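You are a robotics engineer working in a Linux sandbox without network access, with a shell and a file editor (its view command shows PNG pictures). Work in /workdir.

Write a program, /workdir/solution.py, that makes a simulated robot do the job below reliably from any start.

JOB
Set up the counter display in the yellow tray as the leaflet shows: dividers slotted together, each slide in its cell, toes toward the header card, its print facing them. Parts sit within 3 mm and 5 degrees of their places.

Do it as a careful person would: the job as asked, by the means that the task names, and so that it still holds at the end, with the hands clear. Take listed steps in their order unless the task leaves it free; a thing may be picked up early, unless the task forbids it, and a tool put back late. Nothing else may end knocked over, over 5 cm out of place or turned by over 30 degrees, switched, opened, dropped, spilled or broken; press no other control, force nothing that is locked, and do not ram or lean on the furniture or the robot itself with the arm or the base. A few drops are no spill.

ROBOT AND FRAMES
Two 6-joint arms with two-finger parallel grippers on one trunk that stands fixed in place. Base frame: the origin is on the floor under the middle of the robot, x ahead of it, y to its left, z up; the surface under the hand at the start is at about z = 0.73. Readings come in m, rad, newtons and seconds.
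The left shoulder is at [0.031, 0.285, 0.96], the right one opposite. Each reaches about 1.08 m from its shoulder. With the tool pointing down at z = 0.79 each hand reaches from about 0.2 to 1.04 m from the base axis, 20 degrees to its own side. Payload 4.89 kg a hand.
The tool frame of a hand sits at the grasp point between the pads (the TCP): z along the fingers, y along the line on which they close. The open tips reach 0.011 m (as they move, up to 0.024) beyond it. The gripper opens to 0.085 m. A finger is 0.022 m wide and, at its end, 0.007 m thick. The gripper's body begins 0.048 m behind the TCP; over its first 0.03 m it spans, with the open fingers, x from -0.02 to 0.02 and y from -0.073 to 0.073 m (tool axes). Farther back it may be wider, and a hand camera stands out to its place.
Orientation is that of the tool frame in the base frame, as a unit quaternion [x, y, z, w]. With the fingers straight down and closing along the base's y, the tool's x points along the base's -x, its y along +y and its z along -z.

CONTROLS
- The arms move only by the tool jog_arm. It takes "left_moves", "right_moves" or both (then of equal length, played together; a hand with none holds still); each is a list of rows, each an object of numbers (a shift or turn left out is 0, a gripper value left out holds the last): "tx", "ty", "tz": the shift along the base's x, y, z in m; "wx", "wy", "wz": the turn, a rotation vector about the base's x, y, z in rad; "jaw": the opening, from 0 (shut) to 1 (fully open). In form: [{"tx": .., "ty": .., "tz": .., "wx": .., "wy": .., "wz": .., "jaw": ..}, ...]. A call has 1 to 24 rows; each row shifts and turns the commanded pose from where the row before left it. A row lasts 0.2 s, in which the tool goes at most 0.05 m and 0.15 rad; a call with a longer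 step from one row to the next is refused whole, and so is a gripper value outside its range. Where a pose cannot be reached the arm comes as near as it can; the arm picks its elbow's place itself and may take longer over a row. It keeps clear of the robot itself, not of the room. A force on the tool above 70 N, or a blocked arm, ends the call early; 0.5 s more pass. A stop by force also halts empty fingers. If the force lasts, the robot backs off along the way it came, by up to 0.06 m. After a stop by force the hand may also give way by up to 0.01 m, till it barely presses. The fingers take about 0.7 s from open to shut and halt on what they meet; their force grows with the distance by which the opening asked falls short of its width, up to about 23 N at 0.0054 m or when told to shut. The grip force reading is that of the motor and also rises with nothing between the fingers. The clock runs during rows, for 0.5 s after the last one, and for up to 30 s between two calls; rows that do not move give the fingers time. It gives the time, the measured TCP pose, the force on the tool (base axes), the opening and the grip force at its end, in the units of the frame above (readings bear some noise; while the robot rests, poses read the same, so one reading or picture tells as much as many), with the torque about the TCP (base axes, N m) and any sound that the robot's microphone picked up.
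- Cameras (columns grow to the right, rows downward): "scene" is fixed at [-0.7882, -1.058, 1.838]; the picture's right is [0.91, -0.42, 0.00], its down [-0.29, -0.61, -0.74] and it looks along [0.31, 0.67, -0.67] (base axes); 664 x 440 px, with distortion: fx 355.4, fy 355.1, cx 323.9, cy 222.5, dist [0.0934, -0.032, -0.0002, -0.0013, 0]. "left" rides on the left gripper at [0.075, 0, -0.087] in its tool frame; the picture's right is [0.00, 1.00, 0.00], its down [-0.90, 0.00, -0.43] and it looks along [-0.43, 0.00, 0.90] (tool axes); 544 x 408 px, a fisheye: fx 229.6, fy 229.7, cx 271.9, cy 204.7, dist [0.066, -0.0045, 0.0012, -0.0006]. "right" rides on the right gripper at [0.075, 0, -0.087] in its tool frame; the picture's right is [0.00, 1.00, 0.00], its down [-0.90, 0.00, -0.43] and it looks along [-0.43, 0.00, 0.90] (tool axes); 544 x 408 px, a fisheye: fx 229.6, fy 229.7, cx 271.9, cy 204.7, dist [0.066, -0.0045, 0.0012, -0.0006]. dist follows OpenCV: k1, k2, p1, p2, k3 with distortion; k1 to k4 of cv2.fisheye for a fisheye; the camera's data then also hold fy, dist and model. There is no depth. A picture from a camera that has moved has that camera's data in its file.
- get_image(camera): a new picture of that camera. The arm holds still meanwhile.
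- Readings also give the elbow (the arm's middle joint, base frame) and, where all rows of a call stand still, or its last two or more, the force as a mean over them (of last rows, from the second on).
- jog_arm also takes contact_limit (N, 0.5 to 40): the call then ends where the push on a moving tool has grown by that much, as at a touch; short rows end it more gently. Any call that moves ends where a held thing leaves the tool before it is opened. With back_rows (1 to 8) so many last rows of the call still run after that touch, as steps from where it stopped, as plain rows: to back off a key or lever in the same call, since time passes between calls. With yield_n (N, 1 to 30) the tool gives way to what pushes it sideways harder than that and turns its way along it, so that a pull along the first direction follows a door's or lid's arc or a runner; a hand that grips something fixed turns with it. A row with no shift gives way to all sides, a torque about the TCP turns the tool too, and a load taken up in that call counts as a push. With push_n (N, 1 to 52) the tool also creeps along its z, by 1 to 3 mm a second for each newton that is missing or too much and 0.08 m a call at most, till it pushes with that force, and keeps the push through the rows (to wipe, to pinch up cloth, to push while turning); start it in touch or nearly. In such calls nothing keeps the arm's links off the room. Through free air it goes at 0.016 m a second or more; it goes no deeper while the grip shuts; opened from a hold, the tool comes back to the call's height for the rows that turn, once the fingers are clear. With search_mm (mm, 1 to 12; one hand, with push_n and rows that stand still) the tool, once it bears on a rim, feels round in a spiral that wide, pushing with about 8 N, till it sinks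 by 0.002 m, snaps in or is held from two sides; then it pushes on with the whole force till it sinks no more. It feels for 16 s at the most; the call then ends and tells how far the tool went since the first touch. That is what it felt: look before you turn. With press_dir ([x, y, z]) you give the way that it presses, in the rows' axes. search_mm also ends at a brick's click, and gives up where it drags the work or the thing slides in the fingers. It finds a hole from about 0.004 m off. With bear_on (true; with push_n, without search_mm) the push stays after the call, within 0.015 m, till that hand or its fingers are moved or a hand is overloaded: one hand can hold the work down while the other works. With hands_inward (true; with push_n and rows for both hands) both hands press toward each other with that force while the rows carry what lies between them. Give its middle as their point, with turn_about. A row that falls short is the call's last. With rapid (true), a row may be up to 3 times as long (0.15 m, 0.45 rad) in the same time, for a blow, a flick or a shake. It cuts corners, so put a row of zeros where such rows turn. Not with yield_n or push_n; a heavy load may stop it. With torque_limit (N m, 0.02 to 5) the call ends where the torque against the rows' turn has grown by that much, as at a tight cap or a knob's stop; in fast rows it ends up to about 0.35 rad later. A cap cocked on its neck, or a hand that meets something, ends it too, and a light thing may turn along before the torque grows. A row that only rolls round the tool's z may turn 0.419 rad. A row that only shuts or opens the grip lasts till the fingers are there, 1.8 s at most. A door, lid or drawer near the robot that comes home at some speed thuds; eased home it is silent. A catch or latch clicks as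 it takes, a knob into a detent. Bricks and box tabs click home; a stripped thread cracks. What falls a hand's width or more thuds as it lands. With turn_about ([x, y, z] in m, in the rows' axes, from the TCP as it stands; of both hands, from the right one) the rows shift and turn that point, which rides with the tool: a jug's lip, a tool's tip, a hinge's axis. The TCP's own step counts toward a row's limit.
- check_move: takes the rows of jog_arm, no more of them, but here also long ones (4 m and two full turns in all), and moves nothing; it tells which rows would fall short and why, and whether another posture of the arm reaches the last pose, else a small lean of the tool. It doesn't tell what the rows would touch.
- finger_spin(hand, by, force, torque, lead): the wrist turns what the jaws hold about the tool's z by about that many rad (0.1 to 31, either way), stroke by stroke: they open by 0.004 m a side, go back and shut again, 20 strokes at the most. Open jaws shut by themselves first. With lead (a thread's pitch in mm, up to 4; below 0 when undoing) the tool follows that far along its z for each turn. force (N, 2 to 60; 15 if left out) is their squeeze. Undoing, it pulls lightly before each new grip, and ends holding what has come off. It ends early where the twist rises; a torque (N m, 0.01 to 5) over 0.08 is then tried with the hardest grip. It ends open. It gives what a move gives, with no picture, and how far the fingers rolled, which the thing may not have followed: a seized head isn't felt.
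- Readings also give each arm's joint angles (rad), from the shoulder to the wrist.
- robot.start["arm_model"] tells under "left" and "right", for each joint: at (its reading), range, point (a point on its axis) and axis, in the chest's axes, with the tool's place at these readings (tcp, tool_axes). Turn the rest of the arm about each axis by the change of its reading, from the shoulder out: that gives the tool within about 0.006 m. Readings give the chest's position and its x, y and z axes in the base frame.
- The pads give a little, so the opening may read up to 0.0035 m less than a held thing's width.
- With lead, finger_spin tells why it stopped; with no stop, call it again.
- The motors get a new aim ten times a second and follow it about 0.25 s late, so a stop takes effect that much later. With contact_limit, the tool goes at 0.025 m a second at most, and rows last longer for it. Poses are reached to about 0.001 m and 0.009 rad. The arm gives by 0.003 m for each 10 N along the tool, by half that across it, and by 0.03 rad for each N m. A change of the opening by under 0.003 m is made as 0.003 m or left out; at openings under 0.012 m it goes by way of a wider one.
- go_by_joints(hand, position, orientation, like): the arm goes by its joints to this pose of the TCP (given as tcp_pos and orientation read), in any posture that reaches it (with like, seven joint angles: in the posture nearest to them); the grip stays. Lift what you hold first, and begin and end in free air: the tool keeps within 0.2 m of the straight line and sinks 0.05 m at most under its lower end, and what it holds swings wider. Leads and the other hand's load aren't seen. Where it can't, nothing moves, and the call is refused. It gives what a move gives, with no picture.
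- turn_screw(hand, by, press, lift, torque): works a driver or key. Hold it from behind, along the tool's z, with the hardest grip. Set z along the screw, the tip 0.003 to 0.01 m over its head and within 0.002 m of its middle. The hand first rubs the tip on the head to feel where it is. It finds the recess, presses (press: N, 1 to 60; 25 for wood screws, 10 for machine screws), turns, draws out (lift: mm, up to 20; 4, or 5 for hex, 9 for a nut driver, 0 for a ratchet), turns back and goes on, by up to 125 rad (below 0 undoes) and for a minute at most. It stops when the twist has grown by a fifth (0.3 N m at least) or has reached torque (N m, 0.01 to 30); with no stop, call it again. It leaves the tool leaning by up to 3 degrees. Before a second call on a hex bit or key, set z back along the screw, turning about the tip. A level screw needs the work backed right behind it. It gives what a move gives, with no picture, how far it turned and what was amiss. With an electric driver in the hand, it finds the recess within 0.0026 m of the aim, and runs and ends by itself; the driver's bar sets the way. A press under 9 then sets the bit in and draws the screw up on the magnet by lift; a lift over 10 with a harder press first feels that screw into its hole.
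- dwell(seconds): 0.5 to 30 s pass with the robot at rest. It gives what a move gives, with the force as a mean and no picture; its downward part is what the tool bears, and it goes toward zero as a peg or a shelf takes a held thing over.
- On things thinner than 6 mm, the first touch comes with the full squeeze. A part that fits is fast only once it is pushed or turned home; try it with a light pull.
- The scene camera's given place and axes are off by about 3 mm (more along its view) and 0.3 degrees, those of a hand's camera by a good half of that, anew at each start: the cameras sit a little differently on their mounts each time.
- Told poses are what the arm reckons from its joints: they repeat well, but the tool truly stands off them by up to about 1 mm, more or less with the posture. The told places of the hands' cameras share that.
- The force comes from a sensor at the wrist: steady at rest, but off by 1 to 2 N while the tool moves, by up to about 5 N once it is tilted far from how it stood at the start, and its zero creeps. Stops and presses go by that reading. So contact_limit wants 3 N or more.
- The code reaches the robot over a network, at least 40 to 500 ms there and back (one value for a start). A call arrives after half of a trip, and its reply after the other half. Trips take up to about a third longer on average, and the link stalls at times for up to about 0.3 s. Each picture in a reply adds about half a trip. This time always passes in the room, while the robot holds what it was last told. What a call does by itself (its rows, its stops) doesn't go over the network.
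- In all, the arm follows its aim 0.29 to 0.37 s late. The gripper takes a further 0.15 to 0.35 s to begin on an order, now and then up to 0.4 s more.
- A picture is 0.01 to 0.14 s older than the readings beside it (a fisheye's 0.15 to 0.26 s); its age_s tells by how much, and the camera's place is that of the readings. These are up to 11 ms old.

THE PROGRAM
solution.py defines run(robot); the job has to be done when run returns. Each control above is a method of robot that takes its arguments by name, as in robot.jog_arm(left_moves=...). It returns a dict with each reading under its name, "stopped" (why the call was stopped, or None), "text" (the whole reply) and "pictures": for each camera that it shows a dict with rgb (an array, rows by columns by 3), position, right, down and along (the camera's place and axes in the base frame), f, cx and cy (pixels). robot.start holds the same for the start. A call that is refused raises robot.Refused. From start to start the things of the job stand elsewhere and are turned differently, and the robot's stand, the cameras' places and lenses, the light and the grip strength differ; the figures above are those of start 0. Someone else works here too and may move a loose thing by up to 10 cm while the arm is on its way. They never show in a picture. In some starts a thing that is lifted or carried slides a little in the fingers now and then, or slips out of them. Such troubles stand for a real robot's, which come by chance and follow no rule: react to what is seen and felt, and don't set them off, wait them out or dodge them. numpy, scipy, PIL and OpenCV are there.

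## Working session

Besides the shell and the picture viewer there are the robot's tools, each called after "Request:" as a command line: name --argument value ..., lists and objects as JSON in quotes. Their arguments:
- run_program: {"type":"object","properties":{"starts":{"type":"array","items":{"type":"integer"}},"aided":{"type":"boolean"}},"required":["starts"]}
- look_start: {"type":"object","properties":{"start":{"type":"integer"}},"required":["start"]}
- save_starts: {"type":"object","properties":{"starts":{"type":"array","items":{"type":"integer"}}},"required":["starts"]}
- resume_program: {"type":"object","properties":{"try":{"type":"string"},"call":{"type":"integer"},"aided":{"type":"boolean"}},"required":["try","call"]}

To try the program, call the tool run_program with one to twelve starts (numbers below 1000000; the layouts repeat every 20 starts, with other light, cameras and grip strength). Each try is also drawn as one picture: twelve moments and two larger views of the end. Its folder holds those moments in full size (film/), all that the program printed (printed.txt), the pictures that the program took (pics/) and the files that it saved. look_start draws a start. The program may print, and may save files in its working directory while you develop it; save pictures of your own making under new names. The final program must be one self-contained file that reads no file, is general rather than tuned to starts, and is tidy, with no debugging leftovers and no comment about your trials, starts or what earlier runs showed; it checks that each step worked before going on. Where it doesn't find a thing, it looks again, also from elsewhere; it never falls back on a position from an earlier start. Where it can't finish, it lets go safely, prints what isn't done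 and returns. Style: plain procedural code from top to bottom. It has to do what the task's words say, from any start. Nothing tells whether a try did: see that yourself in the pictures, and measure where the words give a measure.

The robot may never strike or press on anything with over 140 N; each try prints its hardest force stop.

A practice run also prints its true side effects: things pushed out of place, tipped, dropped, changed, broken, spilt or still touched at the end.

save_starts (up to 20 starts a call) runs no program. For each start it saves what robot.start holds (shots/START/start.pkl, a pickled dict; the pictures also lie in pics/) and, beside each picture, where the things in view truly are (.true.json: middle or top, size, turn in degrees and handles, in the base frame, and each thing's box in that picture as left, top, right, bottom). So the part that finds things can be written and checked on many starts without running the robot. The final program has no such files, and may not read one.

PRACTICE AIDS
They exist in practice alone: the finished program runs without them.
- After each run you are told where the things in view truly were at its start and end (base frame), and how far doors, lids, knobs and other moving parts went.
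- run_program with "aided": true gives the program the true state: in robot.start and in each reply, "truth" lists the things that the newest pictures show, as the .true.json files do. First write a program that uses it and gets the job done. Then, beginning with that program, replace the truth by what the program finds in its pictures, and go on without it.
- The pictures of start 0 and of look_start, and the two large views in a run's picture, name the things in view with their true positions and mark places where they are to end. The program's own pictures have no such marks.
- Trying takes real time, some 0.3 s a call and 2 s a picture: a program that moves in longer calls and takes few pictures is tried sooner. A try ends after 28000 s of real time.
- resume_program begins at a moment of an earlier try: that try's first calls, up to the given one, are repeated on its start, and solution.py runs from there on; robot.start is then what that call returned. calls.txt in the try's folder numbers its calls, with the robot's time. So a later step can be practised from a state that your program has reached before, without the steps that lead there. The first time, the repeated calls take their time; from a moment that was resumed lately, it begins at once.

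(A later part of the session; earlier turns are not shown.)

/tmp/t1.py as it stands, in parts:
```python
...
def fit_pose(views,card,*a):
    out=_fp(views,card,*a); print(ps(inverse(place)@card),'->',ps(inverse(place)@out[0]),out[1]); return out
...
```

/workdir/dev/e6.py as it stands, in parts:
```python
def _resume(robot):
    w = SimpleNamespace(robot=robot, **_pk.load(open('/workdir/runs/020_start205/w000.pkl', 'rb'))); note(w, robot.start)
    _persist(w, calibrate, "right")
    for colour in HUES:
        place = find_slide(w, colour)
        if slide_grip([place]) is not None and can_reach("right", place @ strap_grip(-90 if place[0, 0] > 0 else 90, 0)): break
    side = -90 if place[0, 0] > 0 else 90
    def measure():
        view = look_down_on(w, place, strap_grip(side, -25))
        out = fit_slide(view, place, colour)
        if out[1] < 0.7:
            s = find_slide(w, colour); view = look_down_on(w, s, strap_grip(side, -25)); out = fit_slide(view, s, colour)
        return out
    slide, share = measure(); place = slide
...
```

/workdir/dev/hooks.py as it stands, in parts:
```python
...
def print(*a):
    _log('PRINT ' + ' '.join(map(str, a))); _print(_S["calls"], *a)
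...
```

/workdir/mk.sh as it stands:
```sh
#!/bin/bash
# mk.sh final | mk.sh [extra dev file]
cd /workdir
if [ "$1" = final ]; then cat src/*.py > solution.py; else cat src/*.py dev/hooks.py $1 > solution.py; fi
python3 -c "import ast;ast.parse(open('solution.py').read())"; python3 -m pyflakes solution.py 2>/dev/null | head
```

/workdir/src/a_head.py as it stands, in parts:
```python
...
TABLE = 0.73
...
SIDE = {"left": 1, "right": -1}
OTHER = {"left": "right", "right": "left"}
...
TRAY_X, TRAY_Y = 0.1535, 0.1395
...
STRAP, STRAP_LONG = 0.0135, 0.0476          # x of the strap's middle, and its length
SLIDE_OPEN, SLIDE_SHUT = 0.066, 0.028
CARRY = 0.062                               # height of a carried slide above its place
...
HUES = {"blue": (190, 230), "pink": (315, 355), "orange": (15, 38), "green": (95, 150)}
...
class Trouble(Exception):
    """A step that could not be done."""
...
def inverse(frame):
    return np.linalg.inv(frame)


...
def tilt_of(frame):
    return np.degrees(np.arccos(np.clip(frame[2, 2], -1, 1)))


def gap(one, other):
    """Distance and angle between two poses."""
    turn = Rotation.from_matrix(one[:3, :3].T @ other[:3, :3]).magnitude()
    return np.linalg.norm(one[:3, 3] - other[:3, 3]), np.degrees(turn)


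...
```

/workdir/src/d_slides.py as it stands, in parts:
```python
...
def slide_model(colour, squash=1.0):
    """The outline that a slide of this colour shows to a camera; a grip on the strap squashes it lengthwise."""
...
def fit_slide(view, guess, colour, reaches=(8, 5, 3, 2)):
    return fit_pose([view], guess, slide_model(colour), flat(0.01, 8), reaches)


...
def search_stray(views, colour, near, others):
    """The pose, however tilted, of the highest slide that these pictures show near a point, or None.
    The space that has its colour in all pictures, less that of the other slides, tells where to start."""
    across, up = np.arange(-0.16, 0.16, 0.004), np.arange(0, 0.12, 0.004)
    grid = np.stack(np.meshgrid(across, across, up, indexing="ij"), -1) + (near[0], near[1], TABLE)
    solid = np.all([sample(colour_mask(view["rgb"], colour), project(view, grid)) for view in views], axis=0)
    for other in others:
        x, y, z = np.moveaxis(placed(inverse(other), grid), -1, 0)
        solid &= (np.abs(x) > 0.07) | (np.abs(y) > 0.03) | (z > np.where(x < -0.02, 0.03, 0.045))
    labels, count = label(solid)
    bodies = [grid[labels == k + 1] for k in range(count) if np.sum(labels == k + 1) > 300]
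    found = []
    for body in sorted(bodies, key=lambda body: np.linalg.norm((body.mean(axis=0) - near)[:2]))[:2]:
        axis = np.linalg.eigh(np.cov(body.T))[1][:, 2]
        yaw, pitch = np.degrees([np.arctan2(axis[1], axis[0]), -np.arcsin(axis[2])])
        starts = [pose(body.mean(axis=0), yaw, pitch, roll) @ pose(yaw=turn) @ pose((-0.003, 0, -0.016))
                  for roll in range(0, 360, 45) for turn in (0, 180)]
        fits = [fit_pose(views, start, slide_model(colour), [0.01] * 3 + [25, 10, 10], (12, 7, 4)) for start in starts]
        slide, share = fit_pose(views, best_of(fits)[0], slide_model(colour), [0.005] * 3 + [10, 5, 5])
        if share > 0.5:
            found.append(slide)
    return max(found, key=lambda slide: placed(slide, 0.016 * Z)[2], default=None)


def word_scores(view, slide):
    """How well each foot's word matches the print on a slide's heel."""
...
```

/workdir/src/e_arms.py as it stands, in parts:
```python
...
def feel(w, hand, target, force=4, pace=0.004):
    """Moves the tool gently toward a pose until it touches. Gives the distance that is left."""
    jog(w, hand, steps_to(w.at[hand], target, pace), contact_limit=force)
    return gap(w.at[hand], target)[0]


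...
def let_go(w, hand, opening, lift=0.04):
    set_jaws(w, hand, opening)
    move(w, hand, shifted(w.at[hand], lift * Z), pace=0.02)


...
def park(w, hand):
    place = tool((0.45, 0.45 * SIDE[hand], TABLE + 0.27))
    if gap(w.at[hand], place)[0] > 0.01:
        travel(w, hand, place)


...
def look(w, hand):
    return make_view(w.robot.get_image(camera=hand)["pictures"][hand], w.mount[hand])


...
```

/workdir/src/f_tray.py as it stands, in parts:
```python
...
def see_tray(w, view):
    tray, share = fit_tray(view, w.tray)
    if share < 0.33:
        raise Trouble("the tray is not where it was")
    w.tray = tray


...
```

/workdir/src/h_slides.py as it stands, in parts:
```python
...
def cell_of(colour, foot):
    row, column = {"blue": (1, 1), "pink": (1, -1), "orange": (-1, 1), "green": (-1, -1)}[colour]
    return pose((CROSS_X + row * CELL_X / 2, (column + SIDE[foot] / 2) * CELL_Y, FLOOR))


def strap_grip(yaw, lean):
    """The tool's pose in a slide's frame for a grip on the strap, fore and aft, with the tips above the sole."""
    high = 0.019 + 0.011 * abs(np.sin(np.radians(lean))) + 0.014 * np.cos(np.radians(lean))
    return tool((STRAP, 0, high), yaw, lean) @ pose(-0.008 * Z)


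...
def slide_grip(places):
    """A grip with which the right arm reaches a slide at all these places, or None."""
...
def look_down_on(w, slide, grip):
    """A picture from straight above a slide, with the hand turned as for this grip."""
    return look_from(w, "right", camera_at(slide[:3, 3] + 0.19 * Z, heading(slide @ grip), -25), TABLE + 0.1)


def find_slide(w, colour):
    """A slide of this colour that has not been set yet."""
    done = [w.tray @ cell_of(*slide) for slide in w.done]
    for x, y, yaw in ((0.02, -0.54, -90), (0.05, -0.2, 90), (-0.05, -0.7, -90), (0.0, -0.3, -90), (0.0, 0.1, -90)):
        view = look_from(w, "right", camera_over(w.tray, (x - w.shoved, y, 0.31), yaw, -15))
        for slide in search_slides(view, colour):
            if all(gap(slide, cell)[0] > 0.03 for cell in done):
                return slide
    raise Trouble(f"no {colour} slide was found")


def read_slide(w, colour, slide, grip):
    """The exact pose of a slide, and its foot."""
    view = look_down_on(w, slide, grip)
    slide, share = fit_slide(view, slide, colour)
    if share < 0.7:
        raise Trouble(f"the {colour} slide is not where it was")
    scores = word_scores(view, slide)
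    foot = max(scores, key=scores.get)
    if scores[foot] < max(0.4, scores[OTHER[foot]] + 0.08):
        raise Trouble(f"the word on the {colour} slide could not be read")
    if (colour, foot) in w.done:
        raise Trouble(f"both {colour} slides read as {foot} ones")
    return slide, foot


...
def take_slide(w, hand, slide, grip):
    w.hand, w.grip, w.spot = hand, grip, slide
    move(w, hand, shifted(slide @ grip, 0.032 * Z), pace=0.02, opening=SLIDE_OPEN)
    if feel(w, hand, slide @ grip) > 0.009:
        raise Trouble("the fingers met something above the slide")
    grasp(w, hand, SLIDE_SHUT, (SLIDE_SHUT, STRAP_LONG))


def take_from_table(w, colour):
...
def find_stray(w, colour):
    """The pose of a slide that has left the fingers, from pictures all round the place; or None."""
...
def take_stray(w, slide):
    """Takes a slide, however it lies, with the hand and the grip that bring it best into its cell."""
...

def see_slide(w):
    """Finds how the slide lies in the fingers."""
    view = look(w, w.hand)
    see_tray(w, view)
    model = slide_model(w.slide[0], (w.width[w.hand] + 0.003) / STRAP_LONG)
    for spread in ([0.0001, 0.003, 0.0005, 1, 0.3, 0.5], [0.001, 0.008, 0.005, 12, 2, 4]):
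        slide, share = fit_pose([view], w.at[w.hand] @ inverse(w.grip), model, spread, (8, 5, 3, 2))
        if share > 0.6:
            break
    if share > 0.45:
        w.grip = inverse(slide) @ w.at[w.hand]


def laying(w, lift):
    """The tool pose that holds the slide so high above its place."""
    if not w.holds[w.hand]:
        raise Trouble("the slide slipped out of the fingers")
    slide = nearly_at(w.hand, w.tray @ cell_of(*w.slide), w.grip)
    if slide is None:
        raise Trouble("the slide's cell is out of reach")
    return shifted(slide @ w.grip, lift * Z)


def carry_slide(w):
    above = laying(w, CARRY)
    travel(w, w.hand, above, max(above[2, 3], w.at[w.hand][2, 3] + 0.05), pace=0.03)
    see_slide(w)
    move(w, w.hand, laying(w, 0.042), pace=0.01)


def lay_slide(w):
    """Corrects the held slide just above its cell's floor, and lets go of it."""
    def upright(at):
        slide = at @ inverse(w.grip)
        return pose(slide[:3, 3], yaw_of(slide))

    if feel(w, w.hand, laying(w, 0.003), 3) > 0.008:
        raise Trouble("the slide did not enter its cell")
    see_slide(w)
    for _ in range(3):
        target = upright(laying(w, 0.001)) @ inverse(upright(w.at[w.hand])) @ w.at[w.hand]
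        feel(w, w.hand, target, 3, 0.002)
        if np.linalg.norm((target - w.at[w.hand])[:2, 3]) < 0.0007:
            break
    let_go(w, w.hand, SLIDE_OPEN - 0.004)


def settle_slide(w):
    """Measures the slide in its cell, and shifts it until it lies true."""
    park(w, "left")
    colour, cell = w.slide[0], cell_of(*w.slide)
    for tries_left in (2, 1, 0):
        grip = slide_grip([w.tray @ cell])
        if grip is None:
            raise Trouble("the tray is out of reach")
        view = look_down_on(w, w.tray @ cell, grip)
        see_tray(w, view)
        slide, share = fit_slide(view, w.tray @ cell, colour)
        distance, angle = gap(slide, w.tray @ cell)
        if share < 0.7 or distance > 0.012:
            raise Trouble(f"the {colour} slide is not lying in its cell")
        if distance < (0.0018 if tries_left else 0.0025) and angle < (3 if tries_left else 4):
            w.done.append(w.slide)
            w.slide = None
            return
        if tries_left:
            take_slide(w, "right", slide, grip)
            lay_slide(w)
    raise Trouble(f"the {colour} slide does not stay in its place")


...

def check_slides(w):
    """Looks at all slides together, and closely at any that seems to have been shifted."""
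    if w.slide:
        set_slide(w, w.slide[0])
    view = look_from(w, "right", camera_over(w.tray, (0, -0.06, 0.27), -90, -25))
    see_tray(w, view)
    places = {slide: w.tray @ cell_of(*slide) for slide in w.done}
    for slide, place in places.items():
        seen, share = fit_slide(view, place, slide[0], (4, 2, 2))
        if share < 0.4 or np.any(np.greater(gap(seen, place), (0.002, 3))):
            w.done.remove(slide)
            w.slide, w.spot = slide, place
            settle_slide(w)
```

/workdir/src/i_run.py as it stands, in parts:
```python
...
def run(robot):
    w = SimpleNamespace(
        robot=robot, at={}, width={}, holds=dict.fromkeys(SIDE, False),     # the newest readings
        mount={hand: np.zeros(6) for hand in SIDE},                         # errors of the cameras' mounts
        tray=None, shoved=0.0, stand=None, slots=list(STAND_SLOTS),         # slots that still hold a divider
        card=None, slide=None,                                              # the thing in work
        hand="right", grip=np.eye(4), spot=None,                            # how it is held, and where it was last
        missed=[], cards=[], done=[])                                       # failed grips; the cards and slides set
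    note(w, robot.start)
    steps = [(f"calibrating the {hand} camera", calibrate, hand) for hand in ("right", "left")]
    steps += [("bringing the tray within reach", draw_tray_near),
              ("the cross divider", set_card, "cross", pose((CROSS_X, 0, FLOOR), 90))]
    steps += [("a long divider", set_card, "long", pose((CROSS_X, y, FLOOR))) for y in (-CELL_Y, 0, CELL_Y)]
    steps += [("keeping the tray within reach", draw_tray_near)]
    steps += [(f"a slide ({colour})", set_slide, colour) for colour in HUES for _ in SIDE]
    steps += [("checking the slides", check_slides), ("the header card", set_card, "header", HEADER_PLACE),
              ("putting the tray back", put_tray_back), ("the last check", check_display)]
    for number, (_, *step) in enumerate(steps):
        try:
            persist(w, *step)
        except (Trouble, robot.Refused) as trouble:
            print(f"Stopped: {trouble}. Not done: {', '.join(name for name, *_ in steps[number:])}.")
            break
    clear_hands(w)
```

```bash
cd /workdir; python3 - <<'E'
import re
def sub(f,a,b):
    s=open(f).read(); assert s.count(a)==1,(f,a,s.count(a)); open(f,'w').write(s.replace(a,b))
sub('src/a_head.py','SLIDE_OPEN, SLIDE_SHUT = 0.066, 0.028','SLIDE_OPEN, SLIDE_SHUT = 0.066, 0.031')
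sub('src/d_slides.py','''- near)[:2]))[:2]:''','''- near)[:2]))[:3]:''')
sub('src/d_slides.py','''        if share > 0.5:
            found.append(slide)''','''        if share > 0.65 and all(gap(slide, other)[0] > 0.012 for other in others):
            found.append(slide)''')
f='src/h_slides.py'
sub(f,'high = 0.019 + 0.011','high = 0.016 + 0.011')
sub(f,'''def find_slide(w, colour):
    """A slide of this colour that has not been set yet."""
    done = [w.tray @ cell_of(*slide) for slide in w.done]''','''def unset(w, colour):
    return [(colour, foot) for foot in SIDE if (colour, foot) not in w.done]


def find_slide(w, colour):
    """A slide of this colour that has not been set yet. If none stands about, it is taken to be astray in the tray."""
    done = [w.tray @ cell_of(*slide) for slide in w.done]''')
sub(f,'''    raise Trouble(f"no {colour} slide was found")

''','''    w.slide, w.spot = unset(w, colour)[0], w.tray
    raise Trouble(f"no {colour} slide was found")


def read_foot(view, slide):
    """The foot that is printed on a slide, or None if the word is not clear."""
    scores = word_scores(view, slide)
    foot = max(scores, key=scores.get)
    return foot if scores[foot] > max(0.4, scores[OTHER[foot]] + 0.08) else None

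''')
sub(f,'''    scores = word_scores(view, slide)
    foot = max(scores, key=scores.get)
    if scores[foot] < max(0.4, scores[OTHER[foot]] + 0.08):
        raise Trouble(f"the word on the {colour} slide could not be read")
    if (colour, foot) in w.done:
        raise Trouble(f"both {colour} slides read as {foot} ones")
    return slide, foot
''','''    foot = read_foot(view, slide)
    if foot is None:
        raise Trouble(f"the word on the {colour} slide could not be read")
    if (colour, foot) in w.done:
        w.done.remove((colour, foot))
        w.slide, w.spot = (colour, foot), w.tray @ cell_of(colour, foot)
        settle_slide(w)
        raise Trouble(f"both {colour} slides read as {foot} ones")
    return slide, foot
''')
s=open(f).read()
a=s.index('def see_slide(w):'); b=s.index('def laying(w, lift):')
s=s[:a]+'''def see_slide(w):
    """Looks whether the slide has slid in the fingers, and if so, how it lies now."""
    view = look(w, w.hand)
    see_tray(w, view)
    model = slide_model(w.slide[0], (w.width[w.hand] + 0.004) / STRAP_LONG)
    held = w.at[w.hand] @ inverse(w.grip)
    slide, share = fit_pose([view], held, model, [0.0001, 0.003, 0.0005, 1, 1, 0.5], (8, 5, 3, 2))
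    if share < 0.5:
        slide, share = fit_pose([view], held, model, [0.0001, 0.008, 0.005, 12, 2, 2], (8, 5, 3, 2))
    if share > 0.5 and np.any(np.greater(gap(slide, held), (0.0025, 8))):
        w.grip = inverse(slide) @ w.at[w.hand]


'''+s[b:]
a=s.index('def lay_slide(w):'); b=s.index('def check_slides(w):')
s=s[:a]+'''def lay_slide(w):
    """Lowers the held slide to its cell's floor, and lets go of it."""
    if feel(w, w.hand, laying(w, 0.005), 3) > 0.007:
        raise Trouble("the slide did not enter its cell")
    feel(w, w.hand, laying(w, 0.0015), 5, 0.002)
    let_go(w, w.hand, SLIDE_OPEN - 0.004)


def settle_slide(w):
    """Checks and measures the slide in its cell, and shifts it until it lies true."""
    park(w, "left")
    (colour, foot), cell = w.slide, cell_of(*w.slide)
    for tries_left in (3, 2, 1, 0):
        grip = slide_grip([w.tray @ cell])
        if grip is None:
            raise Trouble("the tray is out of reach")
        view = look_down_on(w, w.tray @ cell, grip)
        see_tray(w, view)
        slide, share = fit_slide(view, w.tray @ cell, colour)
        distance, angle = gap(slide, w.tray @ cell)
        if share < 0.7 or distance > 0.012:
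            raise Trouble(f"the {colour} slide is not lying in its cell")
        if read_foot(view, slide) == OTHER[foot]:
            w.slide = colour, OTHER[foot]
            w.done = [other for other in w.done if other != w.slide]
            raise Trouble(f"the {colour} slide lies in the other foot's cell")
        if distance < (0.0016 if tries_left > 1 else 0.0022) and angle < 3:
            w.done.append(w.slide)
            w.slide = None
            return
        if tries_left:
            take_slide(w, "right", slide, grip)
            lay_slide(w)
    raise Trouble(f"the {colour} slide does not stay in its place")


def set_slide(w, colour):
    park(w, "left")
    stray = find_stray(w, colour) if w.slide else None
    if stray is None or (tilt_of(stray) < 10 and stray[2, 3] < TABLE + 0.008 and gap(stray, w.tray)[0] > TRAY_X):
        w.slide = None
        take_from_table(w, colour)
    elif np.any(np.greater(gap(stray, w.tray @ cell_of(*w.slide)), (0.01, 10))):
        take_stray(w, stray)
    if w.holds[w.hand]:
        carry_slide(w)
        lay_slide(w)
    settle_slide(w)


def set_pair(w, colour):
    while unset(w, colour):
        set_slide(w, colour)


'''+s[b:]
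open(f,'w').write(s)
sub(f,'''    if w.slide:
        set_slide(w, w.slide[0])
    view''','''    for colour in HUES:
        set_pair(w, colour)
    view''')
sub('src/i_run.py','''[(f"a slide ({colour})", set_slide, colour) for colour in HUES for _ in SIDE]''','''[(f"the {colour} slides", set_pair, colour) for colour in HUES]''')
E
sed -n '/^def find_slide/,/^def draw_slide/p' src/h_slides.py
```

```text
def find_slide(w, colour):
    """A slide of this colour that has not been set yet. If none stands about, it is taken to be astray in the tray."""
    done = [w.tray @ cell_of(*slide) for slide in w.done]
    for x, y, yaw in ((0.02, -0.54, -90), (0.05, -0.2, 90), (-0.05, -0.7, -90), (0.0, -0.3, -90), (0.0, 0.1, -90)):
        view = look_from(w, "right", camera_over(w.tray, (x - w.shoved, y, 0.31), yaw, -15))
        for slide in search_slides(view, colour):
            if all(gap(slide, cell)[0] > 0.03 for cell in done):
                return slide
    w.slide, w.spot = unset(w, colour)[0], w.tray
    raise Trouble(f"no {colour} slide was found")


def read_foot(view, slide):
    """The foot that is printed on a slide, or None if the word is not clear."""
    scores = word_scores(view, slide)
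    foot = max(scores, key=scores.get)
    return foot if scores[foot] > max(0.4, scores[OTHER[foot]] + 0.08) else None


def read_slide(w, colour, slide, grip):
    """The exact pose of a slide, and its foot."""
    view = look_down_on(w, slide, grip)
    slide, share = fit_slide(view, slide, colour)
    if share < 0.7:
        raise Trouble(f"the {colour} slide is not where it was")
    foot = read_foot(view, slide)
    if foot is None:
        raise Trouble(f"the word on the {colour} slide could not be read")
    if (colour, foot) in w.done:
        w.done.remove((colour, foot))
        w.slide, w.spot = (colour, foot), w.tray @ cell_of(colour, foot)
        settle_slide(w)
        raise Trouble(f"both {colour} slides read as {foot} ones")
    return slide, foot


def draw_slide_near(w, slide):
```

```bash
cd /workdir; python3 - <<'E'
def sub(f,a,b):
    s=open(f).read(); assert s.count(a)==1,(f,a,s.count(a)); open(f,'w').write(s.replace(a,b))
f='src/h_slides.py'
sub(f,'''        w.done.remove((colour, foot))
        w.slide, w.spot = (colour, foot), w.tray @ cell_of(colour, foot)
        settle_slide(w)
''','''        recheck_slide(w, (colour, foot))
''')
sub(f,'''            w.done.remove(slide)
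            w.slide, w.spot = slide, place
            settle_slide(w)''','''            recheck_slide(w, slide)''')
sub(f,'''def set_slide(w, colour):''','''def recheck_slide(w, slide):
    w.done.remove(slide)
    w.slide, w.spot = slide, w.tray @ cell_of(*slide)
    settle_slide(w)


def set_slide(w, colour):''')
E
cat > dev/verdict.py <<'E'
"""verdict.py < text of the run's reply: measures the end truth against the places"""
import re,sys,numpy as np
for line in sys.stdin:
    if line.startswith('start '): print(line[:150].strip())
    if not line.startswith('truly, at the end'): continue
    T=[(n.strip(),np.array(eval(p))*1000,float(a)) for n,p,a in re.findall(r'[:;] ([^;\[]+) middle (\[[^\]]+\]), turned (\S+) degrees',line)]
    _,c,a=[t for t in T if 'tray' in t[0]][0]
    # the turn is rounded to a degree: refine it from the parts themselves
    cells={'blue':(71,1),'pink':(71,-1),'orange':(-75,1),'green':(-75,-1)}
    def errs(yaw):
        r=np.radians(yaw+90); R=np.array([[np.cos(r),np.sin(r)],[-np.sin(r),np.cos(r)]]); out=[]
        for n,p,t in T:
            q=R@(p-c)[:2]; d=(t-yaw+180)%360-180
            if 'slide' in n:
                x,s=cells[n.split()[0]]; e=min((q-(x,s*y) for y in (33.5,100.5)),key=np.linalg.norm); out.append((n,e,p[2]-756,d))
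            elif 'one-slot' in n: out.append((n,min((q-(-2,y) for y in (-67,0,67)),key=np.linalg.norm),p[2]-751,(d)%180-90))
            elif 'three' in n: out.append((n,q-(-2,0),p[2]-751,(d+90)%180-90))
            elif 'header' in n: out.append((n,q-(148.5,0),p[2]-801,d))
        return out
    best=min(np.arange(a-0.5,a+0.51,0.05),key=lambda y:sum(min(np.sum(e[1]**2),25) for e in errs(y)))
    E=errs(best); w=max(E,key=lambda e:np.linalg.norm([*e[1],e[2]]))
    print('   parts %d worst %.1f mm (%s) angle %.1f |'%(len(E),np.linalg.norm([*w[1],w[2]]),w[0],max(abs(e[3]) for e in E)),' '.join('%.1f'%np.linalg.norm([*e[1],e[2]]) for e in E))
E
./mk.sh; ls runs/020_start209
```

```text
calls.txt
film
film.png
log.txt
pics
printed.txt
solution.py
v003.pkl
v005.pkl
v007.pkl
v009.pkl
v011.pkl
v014.pkl
v016.pkl
v018.pkl
v020.pkl
v023.pkl
v025.pkl
v027.pkl
v034.pkl
v036.pkl
v047.pkl
v051.pkl
v053.pkl
v055.pkl
v062.pkl
v064.pkl
v075.pkl
v078.pkl
v080.pkl
v082.pkl
v089.pkl
v091.pkl
v102.pkl
v105.pkl
v107.pkl
v109.pkl
v116.pkl
v118.pkl
v129.pkl
v133.pkl
v135.pkl
v140.pkl
v143.pkl
v148.pkl
v150.pkl
v153.pkl
v156.pkl
v161.pkl
v164.pkl
v169.pkl
v171.pkl
v174.pkl
v180.pkl
v183.pkl
v188.pkl
v190.pkl
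v193.pkl
v196.pkl
v201.pkl
v204.pkl
v210.pkl
v212.pkl
v215.pkl
v221.pkl
v224.pkl
v229.pkl
v231.pkl
v234.pkl
v237.pkl
v242.pkl
v245.pkl
v251.pkl
v253.pkl
v256.pkl
v262.pkl
v265.pkl
v270.pkl
v272.pkl
v274.pkl
v279.pkl
v282.pkl
v287.pkl
v292.pkl
v298.pkl
v300.pkl
v303.pkl
v305.pkl
v307.pkl
v314.pkl
v316.pkl
v327.pkl
v330.pkl
w000.pkl
w011.pkl
w020.pkl
w048.pkl
w076.pkl
w103.pkl
w130.pkl
w148.pkl
w169.pkl
w188.pkl
w210.pkl
w229.pkl
w251.pkl
w270.pkl
w298.pkl
w300.pkl
w328.pkl
```

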